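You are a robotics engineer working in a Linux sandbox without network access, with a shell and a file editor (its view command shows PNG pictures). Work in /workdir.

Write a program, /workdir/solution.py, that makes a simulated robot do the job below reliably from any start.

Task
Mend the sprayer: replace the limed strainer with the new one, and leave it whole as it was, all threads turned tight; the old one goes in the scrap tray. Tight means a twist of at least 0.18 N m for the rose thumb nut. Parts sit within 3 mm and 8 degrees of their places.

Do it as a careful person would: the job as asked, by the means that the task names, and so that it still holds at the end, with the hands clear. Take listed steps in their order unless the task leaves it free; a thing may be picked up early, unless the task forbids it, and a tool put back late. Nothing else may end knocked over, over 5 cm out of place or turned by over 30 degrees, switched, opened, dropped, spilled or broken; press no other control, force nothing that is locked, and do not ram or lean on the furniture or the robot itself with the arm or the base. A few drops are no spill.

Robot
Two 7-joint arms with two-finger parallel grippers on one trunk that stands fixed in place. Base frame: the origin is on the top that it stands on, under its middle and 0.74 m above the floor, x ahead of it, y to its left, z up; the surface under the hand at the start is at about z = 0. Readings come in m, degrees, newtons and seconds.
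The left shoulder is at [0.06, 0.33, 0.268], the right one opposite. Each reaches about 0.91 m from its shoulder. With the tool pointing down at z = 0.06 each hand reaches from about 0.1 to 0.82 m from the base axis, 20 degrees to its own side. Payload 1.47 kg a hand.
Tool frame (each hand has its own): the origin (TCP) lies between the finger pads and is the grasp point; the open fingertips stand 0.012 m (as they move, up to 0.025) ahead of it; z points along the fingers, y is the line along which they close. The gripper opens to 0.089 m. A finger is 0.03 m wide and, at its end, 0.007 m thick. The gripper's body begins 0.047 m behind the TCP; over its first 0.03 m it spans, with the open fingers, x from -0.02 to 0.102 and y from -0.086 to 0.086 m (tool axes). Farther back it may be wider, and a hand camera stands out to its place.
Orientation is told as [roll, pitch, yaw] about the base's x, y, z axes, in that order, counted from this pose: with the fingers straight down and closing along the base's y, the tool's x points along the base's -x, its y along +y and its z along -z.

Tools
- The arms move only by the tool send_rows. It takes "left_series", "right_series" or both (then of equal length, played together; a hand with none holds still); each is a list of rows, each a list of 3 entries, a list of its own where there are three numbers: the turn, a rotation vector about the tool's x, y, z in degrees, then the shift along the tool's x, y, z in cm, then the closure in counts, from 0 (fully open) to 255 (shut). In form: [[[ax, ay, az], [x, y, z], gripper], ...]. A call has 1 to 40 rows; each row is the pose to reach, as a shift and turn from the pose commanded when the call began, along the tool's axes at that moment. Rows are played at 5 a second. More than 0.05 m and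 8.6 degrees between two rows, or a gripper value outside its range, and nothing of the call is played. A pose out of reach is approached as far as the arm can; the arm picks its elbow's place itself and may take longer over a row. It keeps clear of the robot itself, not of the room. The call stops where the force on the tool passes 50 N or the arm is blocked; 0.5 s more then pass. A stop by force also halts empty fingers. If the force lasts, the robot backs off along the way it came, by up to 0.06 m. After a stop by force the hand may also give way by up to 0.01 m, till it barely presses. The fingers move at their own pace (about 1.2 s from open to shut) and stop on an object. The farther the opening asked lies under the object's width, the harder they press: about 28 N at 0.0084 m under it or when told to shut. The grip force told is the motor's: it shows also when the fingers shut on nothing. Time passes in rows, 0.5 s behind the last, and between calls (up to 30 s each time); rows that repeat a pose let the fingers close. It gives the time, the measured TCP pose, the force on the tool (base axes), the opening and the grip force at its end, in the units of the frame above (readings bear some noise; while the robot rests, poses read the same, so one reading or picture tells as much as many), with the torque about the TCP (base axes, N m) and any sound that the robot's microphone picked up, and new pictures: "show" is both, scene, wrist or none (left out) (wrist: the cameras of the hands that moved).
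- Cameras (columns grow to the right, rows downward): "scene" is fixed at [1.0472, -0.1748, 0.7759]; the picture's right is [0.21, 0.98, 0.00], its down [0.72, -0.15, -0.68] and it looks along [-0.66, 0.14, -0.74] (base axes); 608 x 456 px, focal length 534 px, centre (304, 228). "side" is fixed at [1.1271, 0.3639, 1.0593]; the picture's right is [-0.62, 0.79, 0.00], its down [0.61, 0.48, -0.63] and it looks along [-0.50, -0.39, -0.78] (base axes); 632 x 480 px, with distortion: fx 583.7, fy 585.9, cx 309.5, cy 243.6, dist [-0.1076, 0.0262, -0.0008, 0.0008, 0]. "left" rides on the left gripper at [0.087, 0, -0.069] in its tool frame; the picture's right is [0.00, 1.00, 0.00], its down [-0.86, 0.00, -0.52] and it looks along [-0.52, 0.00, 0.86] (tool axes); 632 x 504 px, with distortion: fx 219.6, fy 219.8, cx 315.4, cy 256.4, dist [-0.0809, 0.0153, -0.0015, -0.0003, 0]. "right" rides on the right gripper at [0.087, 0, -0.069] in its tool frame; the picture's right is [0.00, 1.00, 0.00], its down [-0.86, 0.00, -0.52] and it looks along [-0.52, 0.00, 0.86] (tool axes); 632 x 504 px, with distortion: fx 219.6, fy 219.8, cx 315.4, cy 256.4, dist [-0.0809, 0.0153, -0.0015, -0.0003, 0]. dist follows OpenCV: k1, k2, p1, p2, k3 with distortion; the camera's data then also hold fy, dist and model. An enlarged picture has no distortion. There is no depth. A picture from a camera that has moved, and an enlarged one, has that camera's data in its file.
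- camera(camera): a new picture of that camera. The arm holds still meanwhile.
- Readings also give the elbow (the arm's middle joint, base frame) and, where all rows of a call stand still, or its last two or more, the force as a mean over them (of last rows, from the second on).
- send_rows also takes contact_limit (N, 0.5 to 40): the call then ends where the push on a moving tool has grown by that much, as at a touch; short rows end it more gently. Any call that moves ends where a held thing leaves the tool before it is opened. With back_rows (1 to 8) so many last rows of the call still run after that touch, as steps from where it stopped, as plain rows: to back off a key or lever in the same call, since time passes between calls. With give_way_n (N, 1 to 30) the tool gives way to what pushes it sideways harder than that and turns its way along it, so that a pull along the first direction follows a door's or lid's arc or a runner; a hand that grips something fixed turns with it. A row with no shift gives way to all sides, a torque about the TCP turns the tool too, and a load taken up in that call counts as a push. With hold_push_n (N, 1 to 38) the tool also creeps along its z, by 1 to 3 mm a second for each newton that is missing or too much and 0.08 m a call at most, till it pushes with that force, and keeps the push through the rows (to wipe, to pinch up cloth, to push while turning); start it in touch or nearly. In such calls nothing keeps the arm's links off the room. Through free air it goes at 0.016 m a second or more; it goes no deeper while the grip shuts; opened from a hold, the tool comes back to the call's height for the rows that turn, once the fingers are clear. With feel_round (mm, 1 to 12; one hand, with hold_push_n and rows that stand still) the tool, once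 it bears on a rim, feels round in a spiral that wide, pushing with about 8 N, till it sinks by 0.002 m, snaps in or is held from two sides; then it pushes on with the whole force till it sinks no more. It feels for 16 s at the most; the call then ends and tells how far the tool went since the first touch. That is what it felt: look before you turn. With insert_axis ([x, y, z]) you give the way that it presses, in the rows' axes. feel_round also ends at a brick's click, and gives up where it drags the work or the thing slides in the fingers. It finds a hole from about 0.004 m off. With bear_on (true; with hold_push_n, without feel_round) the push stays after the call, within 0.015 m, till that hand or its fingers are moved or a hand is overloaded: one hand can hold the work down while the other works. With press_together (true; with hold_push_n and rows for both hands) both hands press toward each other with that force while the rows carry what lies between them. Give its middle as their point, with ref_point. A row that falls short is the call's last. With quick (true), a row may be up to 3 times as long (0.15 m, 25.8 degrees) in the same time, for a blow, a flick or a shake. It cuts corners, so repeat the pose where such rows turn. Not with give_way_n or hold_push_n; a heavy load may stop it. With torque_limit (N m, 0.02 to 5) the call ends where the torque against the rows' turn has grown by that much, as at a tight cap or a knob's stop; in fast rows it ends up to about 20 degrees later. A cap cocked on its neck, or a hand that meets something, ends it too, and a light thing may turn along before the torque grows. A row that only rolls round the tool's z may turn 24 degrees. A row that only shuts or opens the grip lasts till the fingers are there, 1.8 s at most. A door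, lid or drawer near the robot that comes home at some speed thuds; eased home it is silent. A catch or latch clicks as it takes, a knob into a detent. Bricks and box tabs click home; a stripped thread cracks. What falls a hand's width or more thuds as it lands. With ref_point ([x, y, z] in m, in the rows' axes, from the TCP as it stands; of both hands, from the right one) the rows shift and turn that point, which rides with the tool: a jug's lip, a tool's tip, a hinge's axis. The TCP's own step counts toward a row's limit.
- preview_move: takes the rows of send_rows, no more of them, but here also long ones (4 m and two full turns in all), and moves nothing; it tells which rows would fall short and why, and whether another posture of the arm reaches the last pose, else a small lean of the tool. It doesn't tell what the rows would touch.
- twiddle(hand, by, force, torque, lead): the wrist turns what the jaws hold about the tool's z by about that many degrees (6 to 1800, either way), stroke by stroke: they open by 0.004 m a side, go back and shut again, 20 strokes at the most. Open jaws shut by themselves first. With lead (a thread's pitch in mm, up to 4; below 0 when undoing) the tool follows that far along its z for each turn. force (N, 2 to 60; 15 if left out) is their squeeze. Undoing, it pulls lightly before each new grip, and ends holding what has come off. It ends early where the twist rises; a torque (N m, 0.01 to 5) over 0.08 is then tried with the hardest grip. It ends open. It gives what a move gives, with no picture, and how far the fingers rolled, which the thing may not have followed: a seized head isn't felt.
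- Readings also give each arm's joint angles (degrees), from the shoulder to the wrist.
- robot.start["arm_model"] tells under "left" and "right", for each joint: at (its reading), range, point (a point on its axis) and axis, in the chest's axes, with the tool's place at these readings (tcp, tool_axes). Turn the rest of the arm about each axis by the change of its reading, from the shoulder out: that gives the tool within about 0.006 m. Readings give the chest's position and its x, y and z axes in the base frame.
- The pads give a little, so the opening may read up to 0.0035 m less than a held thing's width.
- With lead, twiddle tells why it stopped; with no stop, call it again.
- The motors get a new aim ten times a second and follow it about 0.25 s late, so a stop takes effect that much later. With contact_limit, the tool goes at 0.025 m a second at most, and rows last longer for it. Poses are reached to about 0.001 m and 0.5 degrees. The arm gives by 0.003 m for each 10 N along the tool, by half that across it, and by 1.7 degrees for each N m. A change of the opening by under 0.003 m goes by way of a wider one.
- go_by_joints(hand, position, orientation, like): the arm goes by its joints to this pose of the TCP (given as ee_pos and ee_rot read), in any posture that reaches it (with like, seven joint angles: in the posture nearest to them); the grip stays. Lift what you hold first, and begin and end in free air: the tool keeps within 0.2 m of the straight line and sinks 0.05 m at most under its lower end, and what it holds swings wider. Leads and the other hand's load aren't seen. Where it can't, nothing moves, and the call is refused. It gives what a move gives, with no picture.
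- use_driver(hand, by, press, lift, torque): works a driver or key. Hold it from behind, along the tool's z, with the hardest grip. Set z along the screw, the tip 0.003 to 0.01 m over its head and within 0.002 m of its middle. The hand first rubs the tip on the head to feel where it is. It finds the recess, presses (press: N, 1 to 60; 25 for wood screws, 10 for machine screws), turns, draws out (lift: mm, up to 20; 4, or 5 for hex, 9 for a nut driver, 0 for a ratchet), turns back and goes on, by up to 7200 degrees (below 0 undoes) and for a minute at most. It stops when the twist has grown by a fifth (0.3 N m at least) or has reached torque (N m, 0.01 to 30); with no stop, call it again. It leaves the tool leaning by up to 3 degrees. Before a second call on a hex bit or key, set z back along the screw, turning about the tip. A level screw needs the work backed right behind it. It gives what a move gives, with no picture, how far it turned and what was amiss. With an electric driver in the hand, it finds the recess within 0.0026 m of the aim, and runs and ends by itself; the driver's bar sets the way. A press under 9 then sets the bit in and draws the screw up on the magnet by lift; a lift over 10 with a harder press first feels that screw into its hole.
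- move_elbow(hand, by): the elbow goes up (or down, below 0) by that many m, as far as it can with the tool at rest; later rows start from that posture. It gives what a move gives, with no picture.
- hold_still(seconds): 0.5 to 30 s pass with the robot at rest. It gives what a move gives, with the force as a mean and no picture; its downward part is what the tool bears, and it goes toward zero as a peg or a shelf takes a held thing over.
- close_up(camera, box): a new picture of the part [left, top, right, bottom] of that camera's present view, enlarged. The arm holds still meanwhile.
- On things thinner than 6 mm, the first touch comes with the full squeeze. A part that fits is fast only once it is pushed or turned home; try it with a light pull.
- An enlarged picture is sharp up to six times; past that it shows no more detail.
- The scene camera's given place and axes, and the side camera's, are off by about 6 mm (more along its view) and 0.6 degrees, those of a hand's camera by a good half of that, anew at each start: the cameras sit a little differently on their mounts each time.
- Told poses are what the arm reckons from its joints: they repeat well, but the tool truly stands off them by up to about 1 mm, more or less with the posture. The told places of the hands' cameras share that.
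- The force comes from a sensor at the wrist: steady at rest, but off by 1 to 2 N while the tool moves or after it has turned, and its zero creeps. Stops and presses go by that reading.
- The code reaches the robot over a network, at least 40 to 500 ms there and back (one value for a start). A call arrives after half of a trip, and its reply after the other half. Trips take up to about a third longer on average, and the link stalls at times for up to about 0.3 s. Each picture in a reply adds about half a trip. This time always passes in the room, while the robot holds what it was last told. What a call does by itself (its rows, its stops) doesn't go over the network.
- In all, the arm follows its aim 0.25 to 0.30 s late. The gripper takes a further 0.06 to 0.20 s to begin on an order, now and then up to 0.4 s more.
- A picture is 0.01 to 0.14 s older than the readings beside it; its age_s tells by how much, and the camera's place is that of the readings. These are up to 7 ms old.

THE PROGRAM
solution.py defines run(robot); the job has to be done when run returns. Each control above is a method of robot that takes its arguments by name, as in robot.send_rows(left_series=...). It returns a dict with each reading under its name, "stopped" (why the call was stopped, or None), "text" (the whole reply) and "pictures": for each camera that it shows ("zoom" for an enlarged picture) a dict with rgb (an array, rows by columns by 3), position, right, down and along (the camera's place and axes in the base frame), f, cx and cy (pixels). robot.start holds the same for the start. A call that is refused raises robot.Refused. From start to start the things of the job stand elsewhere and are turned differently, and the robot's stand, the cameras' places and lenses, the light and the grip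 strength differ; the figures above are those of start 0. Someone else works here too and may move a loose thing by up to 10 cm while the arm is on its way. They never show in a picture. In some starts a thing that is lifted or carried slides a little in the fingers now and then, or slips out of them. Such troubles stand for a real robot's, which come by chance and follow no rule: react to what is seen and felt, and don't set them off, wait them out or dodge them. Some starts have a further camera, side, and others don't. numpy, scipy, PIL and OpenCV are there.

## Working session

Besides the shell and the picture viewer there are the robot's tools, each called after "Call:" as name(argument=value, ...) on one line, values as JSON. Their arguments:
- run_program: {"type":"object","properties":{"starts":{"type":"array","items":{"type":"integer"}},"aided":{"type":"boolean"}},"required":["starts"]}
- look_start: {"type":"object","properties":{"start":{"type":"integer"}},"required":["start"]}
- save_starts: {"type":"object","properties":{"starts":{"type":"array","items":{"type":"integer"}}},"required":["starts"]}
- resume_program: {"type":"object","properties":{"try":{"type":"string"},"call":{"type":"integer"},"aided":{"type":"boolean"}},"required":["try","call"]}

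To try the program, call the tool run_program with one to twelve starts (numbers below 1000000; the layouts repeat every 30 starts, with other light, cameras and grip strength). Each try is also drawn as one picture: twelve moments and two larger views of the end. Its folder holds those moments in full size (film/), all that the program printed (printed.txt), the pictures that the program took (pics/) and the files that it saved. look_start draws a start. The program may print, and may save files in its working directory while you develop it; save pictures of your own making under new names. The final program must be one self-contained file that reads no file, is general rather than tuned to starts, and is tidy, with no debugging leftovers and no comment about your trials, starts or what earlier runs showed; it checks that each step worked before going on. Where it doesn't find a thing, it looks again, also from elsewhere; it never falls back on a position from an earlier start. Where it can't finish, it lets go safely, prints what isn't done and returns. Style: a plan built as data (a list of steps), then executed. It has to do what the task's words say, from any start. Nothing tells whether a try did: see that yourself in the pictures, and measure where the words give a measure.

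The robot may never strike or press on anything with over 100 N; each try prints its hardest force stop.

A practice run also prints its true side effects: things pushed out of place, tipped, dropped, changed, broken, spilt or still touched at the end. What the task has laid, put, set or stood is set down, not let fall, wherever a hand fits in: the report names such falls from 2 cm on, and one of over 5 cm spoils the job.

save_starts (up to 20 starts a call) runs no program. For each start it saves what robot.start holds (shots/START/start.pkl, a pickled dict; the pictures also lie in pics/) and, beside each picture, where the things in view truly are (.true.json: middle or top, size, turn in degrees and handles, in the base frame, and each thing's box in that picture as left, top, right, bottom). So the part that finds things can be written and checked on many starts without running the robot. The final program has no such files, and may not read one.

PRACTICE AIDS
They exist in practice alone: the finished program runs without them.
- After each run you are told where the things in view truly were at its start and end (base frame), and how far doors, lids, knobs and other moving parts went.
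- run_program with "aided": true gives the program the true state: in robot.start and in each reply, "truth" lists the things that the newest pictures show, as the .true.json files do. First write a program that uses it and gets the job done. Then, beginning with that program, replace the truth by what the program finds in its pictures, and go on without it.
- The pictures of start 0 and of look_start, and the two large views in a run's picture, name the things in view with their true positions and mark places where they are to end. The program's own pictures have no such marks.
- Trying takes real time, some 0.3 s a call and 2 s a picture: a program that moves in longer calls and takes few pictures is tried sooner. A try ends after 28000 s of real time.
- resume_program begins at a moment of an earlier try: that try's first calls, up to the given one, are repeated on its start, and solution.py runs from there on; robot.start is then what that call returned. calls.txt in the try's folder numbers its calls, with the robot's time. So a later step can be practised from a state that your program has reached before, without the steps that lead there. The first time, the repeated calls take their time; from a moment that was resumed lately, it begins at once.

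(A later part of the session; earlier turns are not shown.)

```bash
cd /workdir && cat src/e_job.py
```

```text
# -------------------------------------------------------------------- the job

TILTS = (0, 15, -15, 30, -30, 42, -38, 52, 60)
FIRM, LIGHT = 0.0095, 0.0045     # how far the opening asked lies under a part's width
WIDE, NARROW = 0.018, 0.007      # and how far over it, to go round the part
HOVER = 0.05
BY_FEEL = 0.05                   # leeway for the fingers round the stud, where they go by feel


def lean_of(axis):
    """The tilt at which the tool holds upright a part whose axis, in the tool's frame, is this."""
    return float(np.degrees(np.arctan2(axis[0], -axis[2])))


def is_askew(axis):
    """Whether a part with this axis, in the tool's frame, is pinched at its rims or ends."""
    return abs(axis[1]) > 0.35


def resting_tilts(part, axis):
    """The tilts at which such a part can be set down, each with the new grips that it then needs."""
    found = []
    for quarters in (1, -1, 0, 2) if is_askew(axis) else (0, 2, 1, -1) if part.two_way else (0, 1, -1, 2):
        tilt = wrap(lean_of(axis) + 90 * quarters)
        if min(TILTS) - 12 <= tilt <= max(TILTS) + 12:
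            grips = 3 if is_askew(axis) else abs(quarters) % (2 if part.two_way else 4)
            found.append((float(np.clip(tilt, min(TILTS), max(TILTS))), grips))
    return found


def grasp_pose(part, centre, yaw, tilt, floor):
    """The tool's pose that has the pads on a part's wall and their low corner off the floor."""
    axes, slope = tool_axes(yaw, tilt), np.radians(max(abs(tilt), 0.01))
    side = -1 if tilt < 0 else 1
    depth = min(part.bite - part.waist + 0.004 * np.sin(slope), max(centre[2] - floor - 0.003, 0.001))
    behind = depth * np.tan(slope)
    ahead = min(depth / np.tan(slope), PAD_WIDTH / np.cos(slope) - behind)
    offset = (0.5 + 0.25 * np.sin(slope)) * (ahead + behind) - behind
    corner = centre - depth * UP - side * offset * heading(yaw)
    return Tool(corner - axes @ [-side * PAD_WIDTH / 2, 0, fingertip(2 * part.radius)], axes)


def opening_for(part):
    return 2 * part.radius + WIDE


class Grasp(NamedTuple):
    cost: float
    yaw: float
    tilt: float
    opening: float
    tool: Tool


class Job:
    """The skills of which the plan is made. Each checks its result or raises Setback."""

    def __init__(self, robot):
        self.bench = Bench()
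        self.arms = {side: Arm(robot, side, self.bench) for side in SHOULDERS}
        self.arm = self.arms["right"]
        self.eyes = Eyes(robot, self.arms)
        self.overviews = self.eyes.first_views()
        self.rolls = (-ROLL_LIMIT, ROLL_LIMIT)      # how far the hand can roll over the stud
        self.stud_tilt = 0                          # how it has to lean to reach far down the stud
        self.setbacks = 0                           # in the present step

    def ranking(self, costs):
        """The possible choices, the cheapest first. Setbacks shuffle them, so that others get a try."""
        order = np.argsort(costs + np.random.default_rng(self.setbacks).uniform(0, 0.3 * self.setbacks, len(costs)))
        return order[np.isfinite(costs[order])]

    @property
    def leeway(self):
        """After setbacks the fingers may feel their way into gaps that look too narrow."""
        return min(0.004 * self.setbacks, 0.018)

    # looking

    def close_up(self, point, reach):
        return self.eyes.zoom(self.arm.side, point, reach)

    def look_round(self):
        """New pictures from the working hand and from the fixed cameras."""
        fixed = [camera for camera in self.eyes.first if camera not in self.arms]
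        return [self.eyes.look(camera) for camera in [self.arm.side] + fixed]

    def fresh_views(self, near):
        """New pictures, first from where the hand is and then from above other places."""
        yield self.look_round()
        self.park_other_arm()
        distance = float(np.clip(flat_distance(near, self.arm.shoulder), 0.25, 0.6))
        bearing = self.arm.bearing(near)
        stances = [(distance, bearing, roll) for roll in (120, 0, -120)]
        stances += [(0.4, float(np.clip(bearing + aside, -55, 55)), roll) for aside in (-30, 30) for roll in (-90, 90)]
        for distance, bearing, roll in stances:
            if self.arm.visit(distance, bearing, 0.33, roll):
                yield self.look_round()

    def seated(self, part):
        """Where a part's centre is when it rests on the stud."""
        return self.bench.stud + (part.seat + part.foot) * UP

    def look_for(self, part, camera, near, reach):
        """Fits a loose part in a new enlarged picture, on each surface that the line of sight meets."""
        view = self.eyes.zoom(camera, near, part.radius + reach + 0.007)
        heights = [0.0] + [block.top for block in self.bench.stack()]
        floors = {self.bench.floor(view.onto_height(near, z + part.radius), 0.015 * (z > 0)) for z in heights}
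        if max(floors) < OLD.seat:
            floors = {self.bench.floor(view.onto_height(near, part.radius))}
        return max((fit_resting(view, part, near, reach, floor) for floor in floors), key=lambda fit: fit.merit)

    def spot_part(self, views, part):
        bench, fits = self.bench, []
        others = [pose.centre for other, pose in bench.loose.items() if other is not part]
        others += [self.seated(other) for other in bench.on_stud]
        candidates = sightings(views, part.colour, part.radius, part.radius, bench.leaflet)
        for point, wide in ((point, wide) for point, seen_by in candidates for wide in seen_by[:2]):
            fit = self.look_for(part, wide.camera, point, part.radius + 0.012)
            apart = all(np.linalg.norm(fit.pose.centre - other) > 0.02 for other in others)
            if apart and fit.clear:
                fits.append(fit)
                if fit.edge > 0.36:
                    break
        if fits:
            bench.loose[part] = max(fits, key=lambda fit: fit.merit).pose
        return bool(fits)

    def spot_sprayer(self, views):
        for point, seen_by in sightings(views, ROSE.colour, ROSE.radius, ROSE.seat + ROSE.foot):
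            for wide in sorted(seen_by[:3], key=lambda view: np.linalg.norm(view.origin - point)):
                fit = fit_upright(self.eyes.zoom(wide.camera, point, 0.08), ROSE, point, 0.05)
                if fit.good:
                    self.bench.stud = at_height(fit.pose.centre, 0)
                    return True
        return False

    def spot_handle(self, views):
        yaw, darkness = find_handle(views, self.bench.stud)
        if darkness > 0.6:
            self.bench.handle = yaw
        return darkness > 0.6

    def spot_leaflet(self, views):
        place, agreement = find_leaflet(views, self.bench.stud)
        if agreement > 0.18 - 0.03 * self.setbacks:
            self.bench.leaflet = place
        return self.bench.leaflet is not None

    def spot_tray(self, views):
        bench = self.bench
        candidates = sightings(views, "red", TRAY_HALF[1], 0.02, bench.leaflet)
        if bench.tray is not None:
            candidates.append((at_height(bench.tray, 0.02), views[:1]))
        fits = [fit_tray(view, point) for point, seen_by in candidates for view in seen_by]
        place, agreement = max(fits, key=lambda fit: fit[1], default=(None, 0))
        if agreement > 0.5:
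            bench.tray = place
        return agreement > 0.5

    def search(self, name, spot, near, views=None):
        """Looks for a thing, in the pictures at hand first, till spot finds it."""
        if not (views and spot(views)) and not any(spot(fresh) for fresh in self.fresh_views(near)):
            raise Setback(f"the {name} is nowhere to be seen")

    def find(self, part, near):
        """Searches for a loose part. Gives its fit from right above, if the hand's camera gets there."""
        arm, bench = self.arm, self.bench
        self.search(part.name, lambda views: self.spot_part(views, part), near)
        point = bench.loose[part].centre
        eye = at_height(point + 0.03 * unit(point - bench.stud), 0.24)
        turns = [tool_axes(arm.bearing(point) + roll, tilt) for roll in spread(ROLL_LIMIT, 22.5) for tilt in (0, 25)]
        tools = [Tool(eye - axes @ self.eyes.on_tool(arm.side), axes) for axes in turns]
        if any(arm.travel(tools[k]) for k in self.ranking(arm.strain(tools, arm.width))[:5]):
            fit = self.look_for(part, arm.side, point, 0.028)
            if fit.clear:
                bench.loose[part] = fit.pose
                return fit
        return None

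    def note_moves(self):
        """Looks whether the loose things still are where they were last seen."""
        views = self.look_round()
        self.spot_tray(views)
        for part, pose in list(self.bench.loose.items()):
            blobs = sightings(views, part.colour, part.radius, pose.centre[2], self.bench.leaflet)
            if part is not OLD and all(flat_distance(point, pose.centre) > 0.03 for point, _ in blobs):
                self.spot_part(views, part)

    # getting ready

    def park_other_arm(self):
        for arm in self.arms.values():
            if arm is not self.arm:
                arm.park()

    def at_nut(self, arm, roll):
        """The pose in which a hand holds the nut when that is screwed down."""
        stud = self.bench.stud
        return grasp_pose(NUT, stud + (ROSE_TOP + NUT.foot) * UP, arm.bearing(stud) + roll, 0, ROSE_TOP)

    def over_nut(self, roll, height):
        return Tool(self.bench.stud + height * UP, self.at_nut(self.arm, roll).axes)

    def free_rolls(self, arm):
        """The longest run of roll angles at which a hand has room to hold the nut."""
        rolls = spread(ROLL_LIMIT, 15)
        costs = arm.strain([self.at_nut(arm, roll) for roll in rolls], opening_for(NUT), leeway=BY_FEEL)
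        runs = np.split(np.arange(len(rolls)), np.flatnonzero(np.isinf(costs)))
        best = max((run[np.isfinite(costs[run])] for run in runs), key=len)
        return rolls[best], costs[best]

    def choose_arm(self):
        """Takes the arm that works most easily at the stud and at the things found so far."""
        def cost(arm):
            rolls, costs = self.free_rolls(arm)
            if len(rolls) < 7:
                return 100 + flat_distance(self.bench.stud, arm.shoulder)
            total = 3 * costs.mean() - len(rolls) / 5 + 3 * abs(flat_distance(self.bench.stud, arm.shoulder) - 0.35)
            for pose in self.bench.loose.values():
                total += min([6] + [grasp.cost for grasp in self.grasps(arm, NEW, pose)])
            if self.bench.tray is not None:
                total += min(self.tray_tilt(arm)[1], 10)
            return total
        self.arm = min(self.arms.values(), key=cost)

    def survey(self):
        """Finds the sprayer, the leaflet, the tray and the new strainer, and picks the hand."""
        views = self.overviews
        self.search("sprayer", self.spot_sprayer, np.array([0.35, 0, 0]), self.views_if_unmoved())
        self.arm = min(self.arms.values(), key=lambda arm: flat_distance(self.bench.stud, arm.shoulder))
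        self.search("leaflet", self.spot_leaflet, self.bench.stud, views)
        self.search("sprayer's handle", self.spot_handle, self.bench.stud, views)
        self.search("scrap tray", self.spot_tray, self.bench.stud, views)
        self.search(NEW.name, lambda fresh: self.spot_part(fresh, NEW), self.bench.stud, self.views_if_unmoved())
        self.choose_arm()

    def views_if_unmoved(self):
        """The first pictures, as long as the hands still are where they were taken."""
        return self.overviews if all(arm.reading is arm.robot.start for arm in self.arms.values()) else None

    def approach(self):
        """Brings the hand over the sprayer and finds how far it can roll there, changing hands if need be."""
        if self.setbacks and self.setbacks % 2 == 0:
            self.arm = next(arm for arm in self.arms.values() if arm is not self.arm)
        self.park_other_arm()
        arm, (rolls, _) = self.arm, self.free_rolls(self.arm)
        if len(rolls) < 5 or not arm.travel(self.over_nut(rolls.mean(), 0.215), opening=opening_for(ROSE)):
            raise OutOfReach(f"the {arm.side} hand cannot get over the sprayer")
        middle = self.at_nut(arm, rolls.mean())
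        self.rolls = [next((roll for roll in order if arm.reaches([middle, self.at_nut(arm, roll)])), 0)
                      for order in (rolls, rolls[::-1])]
        if self.rolls[1] - self.rolls[0] < 60:
            raise OutOfReach(f"the {arm.side} hand has no room to turn over the sprayer")

    def gauge(self):
        """Looks at the nut from all round, which tells both its place and the hand camera's."""
        arm, bench = self.arm, self.bench
        self.eyes.mounts[arm.side] = np.zeros(6)
        rose, views, tops, wide = self.seated(ROSE), [], [], []
        order = np.linspace(*self.rolls, 4 + self.setbacks)[::-1 if arm.present_stance[5] > 0 else 1]
        for roll, height in zip(order, cycle((0.215, 0.165))):
            if not arm.travel(self.over_nut(roll, height), opening=opening_for(ROSE)):
                continue
            view = self.close_up(rose + 0.01 * UP, 0.048)
            sight = unit(rose - view.origin)
            fit = fit_part(view, ROSE, guesses_round(rose, UP, 0.03), [*LEVEL, 3 * sight])
            nut = fit_upright(view, NUT, fit.pose.centre + (ROSE.waist + NUT.foot) * UP, 0.003)
            if fit.good and nut.good:
                views.append(view)
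                tops.append(nut.pose.centre)
            if height > 0.2:
                wide.append(self.eyes.shoot(arm.side))
        if len(views) < 3:
            raise Setback("the thumb nut is not seen clearly from above")
        mount, nut, misfit = solve_mount(views, tops, ROSE_TOP + NUT.foot)
        bench.stud = at_height(nut, 0)
        if misfit > 0.0008:
            raise Setback("the views of the thumb nut disagree")
        self.eyes.mounts[arm.side] = mount
        self.overviews = self.overviews + [self.eyes.view(arm.side, picture) for picture in wide]
        self.spot_handle(self.overviews)

    # taking

    def grasps(self, arm, part, pose, floor=None, wanted_tilt=0):
        """The ways in which a hand can take a part, the best first."""
        leeway, spares = (self.leeway, (WIDE, NARROW)) if floor is None else (BY_FEEL, (WIDE,))
        floor = self.bench.floor(pose.centre, part.radius + 0.025) if floor is None else floor
        if abs(pose.axis[2]) > 0.98:
            yaws = arm.bearing(pose.centre) + spread(ROLL_LIMIT, 15)
        else:
            yaws = np.degrees(np.arctan2(pose.axis[1], pose.axis[0])) + np.arange(0, 360, 30)
        choices, found = list(product(yaws, TILTS)), []
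        tools = [grasp_pose(part, pose.centre, yaw, tilt, floor) for yaw, tilt in choices]
        shut = arm.strain(tools, 2 * part.radius, part, leeway)
        for spare in spares:
            opening = 2 * part.radius + spare
            strains = [arm.strain([tool.backed_off(back) for tool in tools], opening, part, leeway)
< truncated lines 302-466 >
...append(cost + abs(tilt * np.sin(np.radians(roll))) / 100)
        if not tools:
            return []
        costs += np.max([arm.strain(poses, opening_for(part))
                         for poses in (tools, [tool.shifted(HOVER * UP) for tool in tools])], 0)
        return [(costs[k], tools[k]) for k in self.ranking(costs)[:60:3]]

    def tray_tilt(self, arm):
        """The tilt at which a hand best sets a strainer into the tray, and its cost."""
        def cost(tilt):
            centre = OLD.foot * UP
            tool = grasp_pose(OLD, centre, 0.0, tilt, 0.0)
            load = Load(OLD, Pose(tool.inward(centre), tool.axes.T @ UP))
            options = self.placings(arm, load, self.tray_spots(), tilt)
            return options[0][0] + abs(tilt) / 30 if options else np.inf

        best = (0, np.inf)
        for tilt in TILTS:
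            if abs(tilt) / 30 < best[1]:
                best = min(best, (tilt, cost(tilt)), key=lambda option: option[1])
        return best

    def carry_over(self, spots):
        """Carries the held part to just over one of these spots, as near to upright as can be."""
        arm = self.arm
        for tilt in [tilt for tilt, _ in resting_tilts(arm.load.part, arm.load.pose.axis)] + list(TILTS):
            for _, tool in self.placings(arm, arm.load, spots, tilt):
                if arm.travel(tool.shifted(0.045 * UP), then=tool.shifted(-0.004 * UP)):
                    return
        raise OutOfReach(f"there is no place within reach for the {arm.load.part.name}")

    def set_down(self):
        """Lowers the held part till it stands, lets go and draws back."""
        arm, part = self.arm, self.arm.load.part
        self.inspect_load()
        hover, centre = arm.aim, self.load_pose().centre
        gap = centre[2] - arm.load.lowest(hover.axes) - self.bench.floor(centre)
        touched = arm.feel((0.012 - gap) * UP, 3, 0.025) or arm.feel(-0.02 * UP, 3, 0.01)
        self.inspect_load()
        pose = self.load_pose()
        if not touched or pose.centre[2] - arm.load.lowest(hover.axes) > self.bench.floor(centre) + 0.008:
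            arm.glide(hover)
            raise Setback(f"the {part.name} did not come down on its place")
        arm.release(opening_for(part))
        self.bench.loose[part] = pose
        arm.glide(arm.aim.shifted(HOVER * unit(UP - arm.aim.axes[:, 2])))

    def put_on_bench(self):
        """Sets the held part on a bare place."""
        self.note_moves()
        self.carry_over(self.free_spots(self.arm.load.part))
        self.set_down()

    def confirm_resting(self, part):
        """Looks whether a part lies where it was set down."""
        near = self.bench.loose.pop(part).centre
        fit = self.look_for(part, self.arm.side, near, 0.018)
        if fit.good:
            self.bench.loose[part] = fit.pose
        else:
            self.find(part, near)

    def lay_aside(self, part):
        self.take(part)
        self.put_on_bench()
        self.confirm_resting(part)

    def tray_has_moved(self):
        """Looks at the tray again. Tells whether it is elsewhere than was thought."""
        before = self.bench.tray
        self.search("scrap tray", self.spot_tray, at_height(before, 0), [self.eyes.look(self.arm.side)])
        return flat_distance(before, self.bench.tray) > 0.008 or abs(wrap(2 * (before.yaw - self.bench.tray.yaw))) > 16

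    def scrap(self, part):
        bench = self.bench
        if self.setbacks > 1 and part in bench.loose and bench.in_tray(bench.loose[part].centre):
            return
        self.take(part, self.tray_tilt(self.arm)[0])
        for _ in range(4):
            self.carry_over(self.tray_spots())
            if not self.tray_has_moved():
                break
        self.set_down()
        self.confirm_resting(part)
        self.tray_has_moved()
        if not bench.in_tray(bench.loose[part].centre):
            raise Setback(f"the {part.name} lies outside the tray")

    # putting together

    def take_upright(self, part, tilt):
        """Gets a part square into the fingers, setting it down and taking it anew as needed."""
        for _ in range(6):
            self.take(part, tilt)
            if self.sits_square(tilt):
                return
            self.put_on_bench()
        raise Setback(f"the {part.name} will not sit square in the fingers")

    def sits_square(self, tilt):
        """Whether the held part is well between the pads, and upright at about this tilt."""
        part, pose = self.arm.load
        bite = fingertip(2 * part.radius) - pose.centre[2] + part.waist
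        return (self.arm.grips(part) and not is_askew(pose.axis) and -10 < lean_of(pose.axis) - tilt < 18
                and abs(pose.centre[0]) < 0.011 and 0.005 < bite < part.height - 0.001)

    def over_stud(self, axes):
        """The pose near these axes that holds the part upright just over the stud's tip."""
        part, pose = self.arm.load
        axes = rotation(swing(axes @ pose.axis, UP)) @ axes
        return Tool(self.bench.stud + (STUD_TOP + 0.02 + part.foot) * UP - axes @ pose.centre, axes)

    def carry_to_stud(self):
        arm, part = self.arm, self.arm.load.part
        tools = [self.over_stud(tool_axes(arm.bearing(self.bench.stud) + roll))
                 for roll in np.arange(self.rolls[0], self.rolls[1] + 1, 15)]
        homes = [tool.shifted((part.seat - STUD_TOP - 0.02) * UP) for tool in tools]
        costs = arm.strain(homes, opening_for(part), leeway=BY_FEEL)
        if not any(arm.travel(tools[k], then=homes[k]) for k in self.ranking(costs)[:10]):
            raise OutOfReach(f"the {part.name} cannot be brought over the stud")

    def slide_on(self):
        """Lowers the held part over the stud, feeling for the hole if it meets the tip."""
        arm, part = self.arm, self.arm.load.part
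        arm.glide(self.over_stud(arm.aim.axes).shifted(-0.008 * UP))
        for attempt in range(3):
            if attempt:
                arm.play([arm.aim] * 2, hold_push_n=8, feel_round=3, insert_axis=(arm.aim.axes.T @ -UP).tolist())
            arm.feel((part.seat - 0.004 - self.load_height()) * UP, 4, 0.012)
            fit = fit_upright(self.close_up(self.seated(part), part.radius + 0.018), part, self.seated(part), 0.004)
            if fit.good and flat_distance(fit.pose.centre, self.bench.stud) < 0.0028:
                return True
        return False

    def mount(self, part):
        """Puts a part on the stud."""
        arm, tilt = self.arm, 0 if part is NUT else self.stud_tilt
        self.take_upright(part, tilt)
        self.carry_to_stud()
        if not (self.inspect_load() and self.sits_square(tilt)):
            self.put_on_bench()
            raise Setback(f"the {part.name} shifted in the fingers")
        if not self.slide_on():
            self.lift_clear()
            raise Setback(f"the {part.name} did not go down over the stud")
        arm.release(opening_for(part))
        self.bench.on_stud.append(part)
        arm.glide(arm.aim.shifted((0.168 - arm.aim.position[2]) * UP))
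        if not self.is_on_stud(part):
            self.bench.on_stud.remove(part)
            raise Setback(f"the {part.name} is not seen in its place")

    # turning the nut

    def nut_height(self):
        """The height of the nut's underside on the stud, as the hand's camera sees it."""
        heights = np.arange(ROSE_TOP - 0.002, STUD_TOP + 0.002, 0.001)
        guesses = np.array([[*self.bench.stud[:2], height + NUT.foot, *UP] for height in heights])
        fit = fit_part(self.close_up(self.seated(NUT), 0.03), NUT, guesses, [UP, self.arm.tool.axes[:, 1]])
        if not fit.good:
            raise Setback("the thumb nut is not seen on the stud")
        return fit.pose.centre[2] - NUT.foot

    def straddle_nut(self):
        """Brings the open fingers down on both sides of the nut; gives its height."""
        arm, stud = self.arm, self.bench.stud
        yaw = arm.bearing(stud) + np.mean(self.rolls)
        if not arm.travel(self.over_nut(np.mean(self.rolls), 0.165), opening=opening_for(NUT)):
            raise OutOfReach("the hand cannot get over the thumb nut")
        height = self.nut_height()
        tool = grasp_pose(NUT, stud + (height + NUT.foot) * UP, yaw, 0, ROSE_TOP)
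        if arm.feel(tool.position - arm.aim.position, 4, 0.022):
            arm.glide(tool.backed_off(0.03))
            raise Setback("the fingers met something beside the thumb nut")
        return height

    def leave_nut(self):
        """Lets go of the nut and rises over it; gives its height."""
        self.arm.release(opening_for(NUT))
        self.arm.glide(Tool(self.bench.stud + 0.165 * UP, self.arm.aim.axes))
        return self.nut_height()

    def swing_back(self, roll):
        """Lets go of the nut and rolls the hand to where the next stroke begins."""
        self.arm.load = None
        self.arm.roll(roll - self.arm.present_stance[5], 2 * NUT.radius + 0.011)

    def stroke(self, angle, squeeze, pull=0.0, **limits):
        """Grips the nut and turns it, following its thread. Tells whether a limit ended that."""
        ended = self.arm.roll(angle, 2 * NUT.radius - squeeze, PITCH * angle / 360 + pull, **limits)
        if not self.arm.grips(NUT):
            raise Setback("the fingers lost the thumb nut")
        return ended

    def undo_nut(self):
        """Turns the nut off, stroke by stroke, till a light pull takes it along."""
        arm, (low, high) = self.arm, self.rolls
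        height = self.straddle_nut()
        for count in range(int(11 * 360 / (high - low))):
            self.swing_back(low)
            if count == 0:
                self.stroke(45, 2 * NUT.radius, step=5)
            self.stroke(high - arm.present_stance[5], FIRM)
            height = min(height + PITCH * (high - low) / 360, NUT.seat + 0.001)
            self.note_load(NUT, Pose(self.bench.stud + (height + NUT.foot) * UP, UP))
            rest = arm.aim
            if not arm.feel(0.005 * UP, 5, 0.006):
                return
            arm.play([rest])
        self.swing_back(high)
        raise Setback("the thumb nut does not come off")

    def run_nut_down(self):
        """Turns the nut on with a light grip till it meets the rose."""
        low, high = self.rolls
        for _ in range(3):
            before = self.straddle_nut()
            for count in range(int((before - ROSE_TOP) / PITCH * 360 / (high - low)) + 3):
                self.swing_back(high)
                resisted = self.stroke(low - high, LIGHT, -0.0008 * (count == 0), torque_limit=0.1)
                if resisted:
                    break
            height = self.leave_nut()
            if resisted and height < ROSE_TOP + 0.0012:
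                return
            if height > before - 0.0005:
                break
        self.straddle_nut()
        self.swing_back(low)
        self.stroke(high - low, FIRM)
        self.leave_nut()
        raise Setback("the thumb nut does not run down its thread")

    def tighten_nut(self):
        """Turns the nut tight with a hard grip, in small measured steps."""
        arm, (low, high) = self.arm, self.rolls
        self.straddle_nut()
        self.swing_back(high)
        arm.settle()
        rest, twists = arm.twist, [0.0, 0.0]
        while np.mean(twists[-2:]) < TIGHT_AIM and arm.present_stance[5] > low and len(twists) < 30:
            self.stroke(-3 if twists[-1] > 0.05 else -6, 2 * NUT.radius)
            twists.append(arm.twist - rest)
        reached = np.convolve(twists, [0.5, 0.5]).max()
        if self.leave_nut() > ROSE_TOP + 0.0012:
            raise Setback("the thumb nut is not down on the rose")
        if reached < TIGHT + 0.03:
            raise Setback(f"the twist reached only {reached:.2f} N m")
        print(f"The thumb nut is down on the rose, turned to {reached:.2f} N m.")

    # ending

    def withdraw(self):
        """Lifts the empty hand clear of the work."""
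        distance, bearing = self.arm.present_stance[:2]
        if not self.arm.visit(np.clip(distance, 0.25, 0.55), bearing, 0.33):
            self.arm.glide(self.arm.aim.shifted(0.06 * UP))

    def after_slip(self):
        """Opens the emptied fingers and sees whether the part came to rest on the stud."""
        arm, part = self.arm, self.arm.load.part
        near_stud = flat_distance(self.load_pose().centre, self.bench.stud) < 0.05
        arm.release(opening_for(part))
        if part in self.bench.on_stud:
            self.bench.on_stud.remove(part)
        arm.glide(arm.aim.shifted(np.clip(0.168 - arm.aim.position[2], 0, 0.07) * UP))
        if near_stud and self.is_on_stud(part):
            self.bench.on_stud.append(part)

    def let_go(self):
        """Sets down whatever is held, where it is if no better place can be reached."""
        if self.arm.load:
            try:
                self.put_on_bench()
            except Setback:
                if self.arm.load and self.arm.gripping:
                    self.arm.feel(-self.arm.aim.position[2] * UP, 3, 0.012)
        self.arm.release(min(self.arm.width + 0.015, FULL_OPENING))


# ------------------------------------------------------------------- the plan

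class Step(NamedTuple):
    what: str
    skill: Callable
    arguments: tuple = ()


PLAN = [
    Step("find the things on the bench", Job.survey),
    Step("bring a hand over the sprayer", Job.approach),
    Step("measure the sprayer", Job.gauge),
    Step("undo the thumb nut and lay it aside", Job.lay_aside, (NUT,)),
    Step("lift the rose off and lay it aside", Job.lay_aside, (ROSE,)),
    Step("put the limed strainer in the scrap tray", Job.scrap, (OLD,)),
    Step("put the new strainer on the stud", Job.mount, (NEW,)),
    Step("put the rose back", Job.mount, (ROSE,)),
    Step("put the thumb nut back", Job.mount, (NUT,)),
    Step("run the thumb nut down its thread", Job.run_nut_down),
    Step("turn the thumb nut tight", Job.tighten_nut),
    Step("take the hand clear", Job.withdraw),
]
ATTEMPTS = 8


def carry_out(step, job, troubles):
    """Tries a step till it works. Tells whether it did."""
    last = None
    for job.setbacks in range(ATTEMPTS):
        try:
            if isinstance(last, Slipped):
                job.after_slip()
            elif isinstance(last, OutOfReach):
                job.arm.stretch()
            step.skill(job, *step.arguments)
            return True
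        except troubles as trouble:
            print(f"Setback while trying to {step.what}: {trouble}.")
            last = trouble
    return False


def run(robot):
    job, troubles = Job(robot), (Setback, robot.Refused)
    for index, step in enumerate(PLAN):
        if not carry_out(step, job, troubles):
            for ending in (Step("let go", Job.let_go), PLAN[-1]):
                carry_out(ending, job, troubles)
            print("Not done: " + "; ".join(rest.what for rest in PLAN[index:-1] or PLAN[-1:]) + ".")
            return
        print(f"Done: {step.what}.")
```

```bash
cd /workdir && sed -n 296,470p src/e_job.py
```

```text
        choices, found = list(product(yaws, TILTS)), []
        tools = [grasp_pose(part, pose.centre, yaw, tilt, floor) for yaw, tilt in choices]
        shut = arm.strain(tools, 2 * part.radius, part, leeway)
        for spare in spares:
            opening = 2 * part.radius + spare
            strains = [arm.strain([tool.backed_off(back) for tool in tools], opening, part, leeway)
                       for back in (0, HOVER)]
            for (yaw, tilt), tool, strain in zip(choices, tools, np.max([shut, *strains], 0)):
                axis = tool.axes.T @ pose.axis
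                if spare == WIDE or not is_askew(axis):
                    cost = (strain + abs(tilt - wanted_tilt) / 30 + 0.7 * (tilt != wanted_tilt)
                            + 5 * resting_tilts(part, axis)[0][1] + 0.1 * (spare == NARROW))
                    found.append(Grasp(cost, yaw, tilt, opening, tool))
        return [found[k] for k in self.ranking(np.array([grasp.cost for grasp in found]))[:24]]

    def hover_for(self, part, grasps, distance=HOVER):
        """Brings the open hand before the best grasp that it can get to, and gives that grasp."""
        for grasp in grasps:
            if self.arm.travel(grasp.tool.backed_off(distance), then=grasp.tool, opening=grasp.opening):
                return grasp
        self.bench.loose.pop(part, None)
        raise OutOfReach(f"the hand cannot get at the {part.name}")

    def close_on(self, part, pose, tool):
        """From its place before a part, the hand goes in and grips it."""
        arm, opening = self.arm, self.arm.opening
        before = tool.backed_off(np.dot(tool.position - arm.aim.position, tool.axes[:, 2]))
        arm.glide(before)
        blocked = arm.feel(tool.position - arm.aim.position, 4, 0.022)
        askew = is_askew(tool.axes.T @ pose.axis)
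        if not blocked or np.linalg.norm(arm.tool.position - tool.position) < part.bite - 0.007:
            arm.set_opening((part.height if askew else 2 * part.radius) - FIRM)
        if not (arm.gripping if askew else arm.grips(part)):
            arm.set_opening(opening)
            arm.glide(before)
            raise Setback(f"the fingers did not get hold of the {part.name}")
        self.note_load(part, pose)

    def note_load(self, part, pose):
        """Records a part as held; the pads have centred it and, unless it is askew, squared it."""
        centre, axis = self.arm.tool.inward(pose.centre), self.arm.tool.axes.T @ pose.axis
        self.arm.load = Load(part, Pose(centre * [1, 0, 1], axis if is_askew(axis) else unit(axis * [1, 0, 1])))

    def pick_up(self, part, wanted_tilt):
        """Takes a loose part from the bench, looking for it anew if it is not where it was."""
        arm, bench = self.arm, self.bench
        for _ in range(5):
            from_above = self.find(part, arm.aim.position) if part not in bench.loose else None
            before = bench.loose[part]
            grasp = self.hover_for(part, self.grasps(arm, part, before, None, wanted_tilt))
            fit = self.look_for(part, arm.side, bench.loose.pop(part).centre, 0.022)
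            if from_above and not fit.clear:
                fit = from_above
            if not fit.good:
                continue
            pose = fit.pose
            if part.two_way and np.dot(pose.axis, before.axis) < -0.5:
                pose = Pose(pose.centre, -pose.axis)
            if np.linalg.norm(pose.centre - before.centre) < 0.01 and angle_between(pose.axis, before.axis) < 15:
                tool = grasp_pose(part, pose.centre, grasp.yaw + swing(before.axis, pose.axis)[2], grasp.tilt,
                                  bench.floor(pose.centre, part.radius + 0.025))
                if np.isfinite(arm.strain([tool], grasp.opening, leeway=self.leeway + 0.002)[0]):
                    self.close_on(part, pose, tool)
                    return
            bench.loose[part] = pose
        raise Setback(f"the {part.name} is not seen clearly")

    def is_on_stud(self, part):
        """Looks from above whether a part rests on the stud."""
        centre = self.seated(part)
        if flat_distance(self.arm.aim.position, centre) > 0.03 or self.arm.aim.position[2] > 0.2:
            self.hover_for(part, self.grasps(self.arm, part, Pose(centre, UP), part.seat), 0.06)
        view = self.close_up(centre + 0.008 * UP, part.radius + 0.018)
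        fit = fit_upright(view, part, centre, 0.006)
        there = fit.good and flat_distance(fit.pose.centre, centre) < 0.0028
        if there and part is ROSE:
            tip = fit_upright(view, STUD, self.bench.stud + (STUD_TOP - STUD.waist) * UP, 0.002)
            if tip.good and flat_distance(tip.pose.centre, self.bench.stud) < 0.0015:
                self.bench.stud = at_height((tip.pose.centre + self.bench.stud) / 2, 0)
        return there

    def grip_on_stud(self, part, tilt):
        """Grips the rose or a strainer where it rests on the stud."""
        pose = Pose(self.seated(part), UP)
        grasp = self.hover_for(part, self.grasps(self.arm, part, pose, part.seat, tilt), 0.06)
        fit = fit_upright(self.close_up(pose.centre, part.radius + 0.018), part, pose.centre, 0.004)
        if not fit.good:
            raise Setback(f"the {part.name} is not seen on the stud")
        self.close_on(part, fit.pose, grasp_pose(part, fit.pose.centre, grasp.yaw, grasp.tilt, part.seat))
        if part is ROSE:
            self.stud_tilt = grasp.tilt

    def lift_clear(self):
        """Raises the held part off its place, and over the stud's tip if it is near that."""
        arm, part = self.arm, self.arm.load.part
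        near_stud = flat_distance(self.load_pose().centre, self.bench.stud) < 0.035
        clear = STUD_TOP + 0.022 if near_stud else 0.03
        for _ in range(3):
            if self.load_height() > clear - 0.006:
                break
            if arm.feel((clear - self.load_height()) * UP, 10, 0.025):
                arm.release(opening_for(part))
                raise Setback(f"the {part.name} does not lift freely")
            self.inspect_load()
        if part in self.bench.on_stud:
            self.bench.on_stud.remove(part)

    def take(self, part, tilt=0):
        """Gets a part into the fingers from wherever it is."""
        if not self.arm.load:
            if part not in self.bench.on_stud:
                self.pick_up(part, tilt)
            elif part is NUT:
                self.undo_nut()
            else:
                self.grip_on_stud(part, tilt)
        self.lift_clear()

    # holding

    def load_pose(self):
        tool, pose = self.arm.tool, self.arm.load.pose
        return Pose(tool.outward(pose.centre), tool.axes @ pose.axis)

    def load_height(self):
        return self.load_pose().centre[2] - self.arm.load.part.foot

    def inspect_load(self):
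        """Measures how the part sits in the fingers. Tells whether it could be made out."""
        part = self.arm.load.part
        view, tool = self.close_up(self.load_pose().centre, part.radius + 0.018), self.arm.tool
        fit = fit_held(view, part, self.load_pose(), tool.axes)
        seen = fit.sure if is_askew(self.arm.load.pose.axis) else fit.good
        if seen:
            self.arm.load = Load(part, Pose(tool.inward(fit.pose.centre), tool.axes.T @ fit.pose.axis))
        return seen

    # setting down

    def free_spots(self, part):
        """Bare places on the bench near the sprayer, as (cost, point), the handiest first."""
        bench = self.bench
        points = bench.stud + grid(spread(0.24, 0.02), spread(0.24, 0.02), [0.0])
        room = np.min([bench.distance(points + 0.01 * UP)] + [floor.beside(points) + 0.02 for floor in bench.floors()], 0)
        disc = np.concatenate([(part.radius + 0.02) * share * heading(np.arange(0, 360, 20)) for share in (0.3, 0.65, 1)])
        bare = np.zeros(len(points), bool)
        for view in self.overviews:
            pixels = view.project(points[:, None] + disc)
            _, saturation, value = (sample(layer, pixels) for layer in view.hsv)
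            bare |= ((saturation.max(1) < 0.25) & (value.min(1) > np.maximum(0.7 * value.max(1), 0.15))
                     & ~behind_leaflet(bench.leaflet, view.origin, points))
        away = np.linalg.norm(points - bench.stud, axis=1)
        out = np.linalg.norm((points - self.arm.shoulder)[:, :2], axis=1)
        costs = (4 * away + 25 * np.maximum(part.radius + 0.075 - room, 0)
                 + 12 * np.maximum(np.abs(out - 0.44) - 0.17, 0))
        usable = np.flatnonzero(bare & (room > part.radius + 0.03) & (away < 0.25) & (out > 0.23) & (out < 0.68))
        return [(costs[k], points[k]) for k in usable[np.argsort(costs[usable])[:25]]]

    def tray_spots(self):
        offsets = grid(spread(0.036, 0.018), spread(0.02, 0.02), [TRAY_FLOOR])
        return list(zip(8 * np.linalg.norm(offsets[:, :2], axis=1), placed(self.bench.tray, offsets)))

    def placings(self, arm, load, spots, tilt):
        """Poses in which a held part just touches down, as (cost, tool), the best first."""
        part, pose = load
        below = load.lowest(tool_axes(0.0, tilt))
        tools, costs = [], []
        for (cost, spot), roll in product(spots, spread(ROLL_LIMIT, 22.5)):
            axes = tool_axes(arm.bearing(spot) + roll, tilt)
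            tools.append(Tool(spot + below * UP - axes @ pose.centre, axes))
            costs.append(cost + abs(tilt * np.sin(np.radians(roll))) / 100)
        if not tools:
            return []
        costs += np.max([arm.strain(poses, opening_for(part))
                         for poses in (tools, [tool.shifted(HOVER * UP) for tool in tools])], 0)
```

```bash
cd /workdir && cat dev/dbg.py dev/resume.py dev/stress.py dev/e6.py; cat lg; ls runs
```

```text
# ---- development wrapper (not part of the final program)
import time as _time, pickle as _pickle, functools as _ft, re as _re, os as _os
np.set_printoptions(precision=4, suppress=True, linewidth=200)
_S={'n':0,'truth':{},'t':0,'pic':None}
def _log(*a):
    with open('log.txt','a') as f: print(f"[{_S['n']} {_S['t']}]",*a,file=f)
def _short(l):
    l=_re.sub(r'stopped in row (\d+) \(\w+ hand\): the force on the tool changed by as much as was asked.*',r'STOP\1',l)
    return _re.sub(r'stopped in row (\d+) \(\w+ hand\): the torque grew by the amount asked.*',r'TORQ\1',l)
class _Proxy:
    def __init__(s,r): s._r=r; s.start=r.start; s.Refused=r.Refused; s.h='right'
    def __getattr__(s,name):
        f=getattr(s._r,name)
        def call(**kw):
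            try: rep=f(**kw)
            except Exception as e:
                _log('REFUSED',name,e); raise
            _S['n']+=1; _S['t']=rep.get('time',_S['t'])
            if name in('send_rows','hold_still','go_by_joints','move_elbow'):
                if name=='send_rows': s.h='left' if 'left_series' in kw else 'right'
                if 'hand' in kw: s.h=kw['hand']
                h=s.h
                for l in rep['text'].split('\n'):
                    if _re.search('leant|thud|crack|struck|bump',l): _print('!!',_S['n'],l)
                extra=[_short(l) for l in rep['text'].split('\n') if not l.startswith(('left_','right_','left joints allow','right joints allow','chest','time','hardest','stops so'))]
                _log(' ',h[0],len(kw[h+'_series']) if name=='send_rows' else name[:4],*[f'{k[:7]}={v}' for k,v in kw.items() if 'series' not in k and k not in('insert_axis','seconds')],rep[h+'_ee_pos'],rep[h+'_ee_rot'],'F',rep[h+'_force'],'Mz',rep[h+'_moment'][2],'w',rep[h+'_width'],rep[h+'_finger_force'],'q',[round(q) for q in rep[h+'_joint angles']],*extra)
            elif name=='preview_move' and 'every row' not in rep['text']: _log('  preview',rep['text'][-200:])
            elif name in('camera','close_up') and _re.search('thud|sound|click|crack',rep['text']): _log('  pic text',rep['text'])
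            if rep.get('truth'):
                tr={t['name']:(t['centre'],t.get('tilt'),t.get('yaw')) for t in rep['truth'] if 'centre' in t}
                ch={k:v for k,v in tr.items() if _S['truth'].get(k)!=v}
                if ch: _log('     TRUTH',ch)
                _S['truth'].update(tr)
            return {k:v for k,v in rep.items() if k!='truth'}
        return call
def _fmt(x):
    if isinstance(x,Part): return x.name
    if isinstance(x,Fit): return f"Fit({x.pose.centre} {x.pose.axis.round(2)} e={x.edge:.2f} c={x.colour:.2f})"
    if isinstance(x,View): return x.camera
    if isinstance(x,(bool,np.bool_,float,int,str,type(None))): return str(round(x,4) if isinstance(x,float) else x)
    if isinstance(x,np.ndarray) and x.size<8: return str(x)
    if isinstance(x,tuple) and not isinstance(x,Tool): return '('+' '.join(_fmt(v) for v in x)+')'
    return ''
_vinit=View.__init__
def _vi(self,camera,picture,gains,mount):
    _vinit(self,camera,picture,gains,mount); self._src=(camera,picture,gains,np.array(mount))
View.__init__=_vi
def _plain(v):
    if isinstance(v,View):
        c,p,g,m=v._src; return ('view',c,dict(p,rgb=cv2.imencode('.png',p['rgb'])[1]),g,m)
    if isinstance(v,Part): return ('part',v.name)
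    if isinstance(v,Pose): return ('pose',*v)
    return v
_depth=[0]
def _wrap(f,name):
    @_ft.wraps(f)
    def g(*a,**k):
        top=name in _FITS and not _depth[0]
        if name in _FITS: _depth[0]+=1
        t=_time.process_time()
        try: r=f(*a,**k)
        finally:
            if name in _FITS: _depth[0]-=1
        if top:
            with open('cases.pkl','ab') as fh: _pickle.dump(dict(n=_S['n'],f=name,args=[_plain(v) for v in a],truth=dict(_S['truth'])),fh)
        if top or name not in _FITS:
            _log(name,*[_fmt(v) for v in a if isinstance(v,(Part,View))],'->',_fmt(r),(_fmt(a[0].arm.load.pose) if name=='inspect_load' else _fmt(a[0].bench.stud) if name in('gauge','is_on_stud') else a[0].arm.side if name=='choose_arm' else _fmt(a[0].bench.tray) if name=='spot_tray' else ''),f'{_time.process_time()-t:.1f}s')
        return r
    return g
_FITS=('fit_part','fit_upright','fit_resting','fit_held','refine')
for _n in _FITS+('find_leaflet','find_handle','solve_mount'): globals()[_n]=_wrap(globals()[_n],_n)
for _n in ('choose_arm','hover_for','inspect_load','is_on_stud','slide_on','nut_height','tray_tilt','tray_has_moved','spot_tray'):
    if hasattr(Job,_n): setattr(Job,_n,_wrap(getattr(Job,_n),_n))
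_print=print
def print(*a,**k):
    if 'file' not in k: _log('###',*a)
    if 'file' in k or not str(a[0]).startswith('Done'): _print(*a,**k)
_carry=carry_out
def carry_out(step,job,troubles):
    r=_carry(step,job,troubles)
    with open('state.txt','a') as f:
        b=job.bench; L=lambda v:None if v is None else np.asarray(v).tolist()
        _print(repr(dict(n=_S['n'],what=step.what,side=job.arm.side,stud=L(b.stud),handle=b.handle,leaflet=L(b.leaflet),tray=L(b.tray),on=[p.name for p in b.on_stud],loose={p.name:L(v) for p,v in b.loose.items()},mount=L(job.eyes.mounts[job.arm.side]),rolls=L(job.rolls),opening=job.arm.opening,gains={k:L(v) for k,v in job.eyes.gains.items()})),file=f)
    return r
_run=run
def run(robot):
    t=_time.process_time()
    _run(_Proxy(robot))
    print('cpu',round(_time.process_time()-t))


def _make_job(robot,S):
    pics={}
    for c in S['gains']: pics[c]=robot.camera(camera=c)['pictures'][c]
    robot.start=dict(robot.hold_still(seconds=0.5),pictures=pics)
    job=Job(robot); b=job.bench; P={p.name:p for p in (OLD,NEW,ROSE,NUT)}
    job.arm=job.arms[S['side']]; robot.h=S['side']
    b.stud=np.array(S['stud']); b.handle=S['handle']; b.leaflet=Place(*S['leaflet']); b.tray=Place(*S['tray'])
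    b.on_stud=[P[n] for n in S['on']]; b.loose={P[n]:Pose(*np.array(v)) for n,v in S['loose'].items()}
    job.eyes.mounts[S['side']]=np.array(S['mount']); job.rolls=tuple(S['rolls']); job.arm.opening=S['opening']
    job.eyes.gains={k:np.array(v,np.float32) for k,v in S['gains'].items()}; job.overviews=job.eyes.first_views()
    return job

def _stress(job,robot,parts,count,seed):
    rng=np.random.default_rng(seed); arm=job.arm; tr=(Setback,robot.Refused); parts=list(parts)
    for k in range(count):
        if not parts: break
        part=parts[(k//3)%len(parts)]
        if arm.load and arm.load.part is not part: _carry(Step('aside',Job.lay_aside,(arm.load.part,)),job,tr)
        def get(job):
            job.take_upright(part,0); job.carry_to_stud()
        if not _carry(Step('get',get),job,tr): print('LOST',part.name); parts.remove(part); continue
        way=heading(rng.uniform(0,360)); d=rng.uniform(0.02,0.1)
        tools=arm.line(arm.aim.shifted(way*d),0.018)
        try:
            arm.follow(tools); arm.release(2*part.radius+0.006); arm.settle()
        except Setback as e: print('drop',e)
        t,n=_S['t'],_S['n']; robot.camera(camera='scene')
        name={'rose':'spray rose','thumb nut':'rose thumb nut'}.get(part.name,part.name)
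        tru=_S['truth'].get(name)
        ok=_carry(Step('recover',get),job,tr)
        print('DROP',k,'call',n,part.name,'->',seen_from(Place(*job.bench.stud[:2],job.bench.handle),tru[0]).round(3),'tilt',tru[1],'ok' if ok else 'FAILED',round(_S['t']-t),'s')
        if not ok:
            parts.remove(part); _carry(Step('go',Job.let_go),job,tr); _carry(Step('w',Job.withdraw),job,tr)

_STATE={'n': 98, 'what': 'take the hand clear', 'side': 'left', 'stud': [0.5996299864866326, 0.04959213863274483, 0.0], 'handle': -180.0, 'leaflet': [0.6112000000000009, -0.05189999999999917, 176.0], 'tray': [0.29300000000000065, 0.17350000000000088, 156.0], 'on': ['limed strainer', 'rose'], 'loose': {'new strainer': [[0.7278884000124232, 0.1107016612317313, 0.030730816744860265], [0.0025038787539119027, 0.007489531137529477, 0.9999688182711127]], 'thumb nut': [[0.8373338318291845, -0.021964260043454475, 0.012499999999999956], [0.8890018628588028, 0.45790357918843383, -6.116192196069888e-17]]}, 'mount': [0.0009422946714361716, -0.0015172085431918725, 0.007147949413947817, 0.3880896054887751, 0.05845165675993823, 0.01301260735582026], 'rolls': [-135, 135], 'opening': 0.057, 'gains': {'scene': [0.9952718615531921, 1.0034722089767456, 0.9975488781929016], 'right': [1.0052083730697632, 0.992673933506012, 1.0049020051956177], 'left': [0.9933333992958069, 1.0, 1.0041667222976685], 'side': [0.9921568632125854, 1.0013831853866577, 1.0028249025344849]}}
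def run(robot):
    robot=_Proxy(robot); job=_make_job(robot,_STATE); arm=job.arm; arm.opening=arm.width
    job.bench.loose={}
    _stress(job,robot,(NUT,NEW),9,3)
#!/bin/bash
# lg run from to : compact log by call number
awk -v a=${2:-0} -v b=${3:-99999} '{n=substr($1,2)+0; if(n>=a&&n<=b)print}' /workdir/runs/$1/log.txt | sed -e "${Q:+b}" -e 's/ q \[[^]]*\]//' | sed -e 's/, / /g' -e "s/'//g" -e 's/  */ /g' -e 's/\b0\.\([0-9]\)/.\1/g' | cut -c1-${W:-200}
002_start0
003_start0
004_start0
005_start0
006_start0
007_start0
008_start1
008_start16
008_start2
008_start3
008_start4
008_start6
009_start0
010_start13
010_start15
010_start17
010_start2
010_start6
010_start7
011_start6
012_start14
012_start19
012_start6
012_start7
012_start8
012_start9
013_start10
013_start11
013_start12
013_start18
013_start5
013_start6
014_start30
014_start31
014_start32
014_start33
014_start34
014_start35
014_start36
014_start6
015_start33
016_start33
017_start33
```

Call:
resume_program(try="runs/017_start33", call=424, aided=true)

```text
start 33: the program ran to its end; ended at 2780 s after 1093 calls; force stops 0; side effects: gun nut on the floor; picture: runs/018_start33/film.png
truly, at the start (base frame, m): new strainer middle [0.725, 0.104, 0.011], turned 160.0 degrees; spray rose middle [0.6, 0.05, 0.092], turned 90.0 degrees; rose thumb nut middle [0.6, 0.05, 0.116], turned 90.0 degrees; gun scrap top [0.303, 0.173, 0.004], turned 156.0 degrees; leaflet middle [0.61, -0.139, 0.133], turned 175.0 degrees; scrap tray middle [0.303, 0.173, 0.014], turned 156.0 degrees
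truly, at the end (base frame, m): new strainer middle [0.614, 0.005, 0.017], turned 179.0 degrees; spray rose middle [0.6, 0.049, 0.092], turned 91.0 degrees; gun scrap top [0.303, 0.173, 0.004], turned 156.0 degrees
!! 27 heard: thud
!! 28 heard: thud, thud
Setback while trying to recover: the hand cannot get at the thumb nut.
Setback while trying to recover: the thumb nut is nowhere to be seen.
Setback while trying to recover: the thumb nut is nowhere to be seen.
Setback while trying to recover: the thumb nut is nowhere to be seen.
Setback while trying to recover: the thumb nut is nowhere to be seen.
Setback while trying to recover: the thumb nut is nowhere to be seen.
Setback while trying to recover: the thumb nut is nowhere to be seen.
Setback while trying to recover: the thumb nut is nowhere to be seen.
DROP 0 call 28 thumb nut -> [-0.193 -0.7   -0.725] tilt 146 FAILED 1362 s
!! 636 heard: thud
Setback while trying to recover: the new strainer is nowhere to be seen.
Setback while trying to recover: the new strainer is nowhere to be seen.
Setback while trying to recover: the new strainer is nowhere to be seen.
Setback while trying to recover: the new strainer is nowhere to be seen.
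Setback while trying to recover: the new strainer is nowhere to be seen.
Setback while trying to recover: the new strainer is nowhere to be seen.
Setback while trying to recover: the new strainer is nowhere to be seen.
Setback while trying to recover: the new strainer is nowhere to be seen.
DROP 1 call 637 new strainer -> [-0.014  0.045  0.017] tilt 90 FAILED 658 s
```

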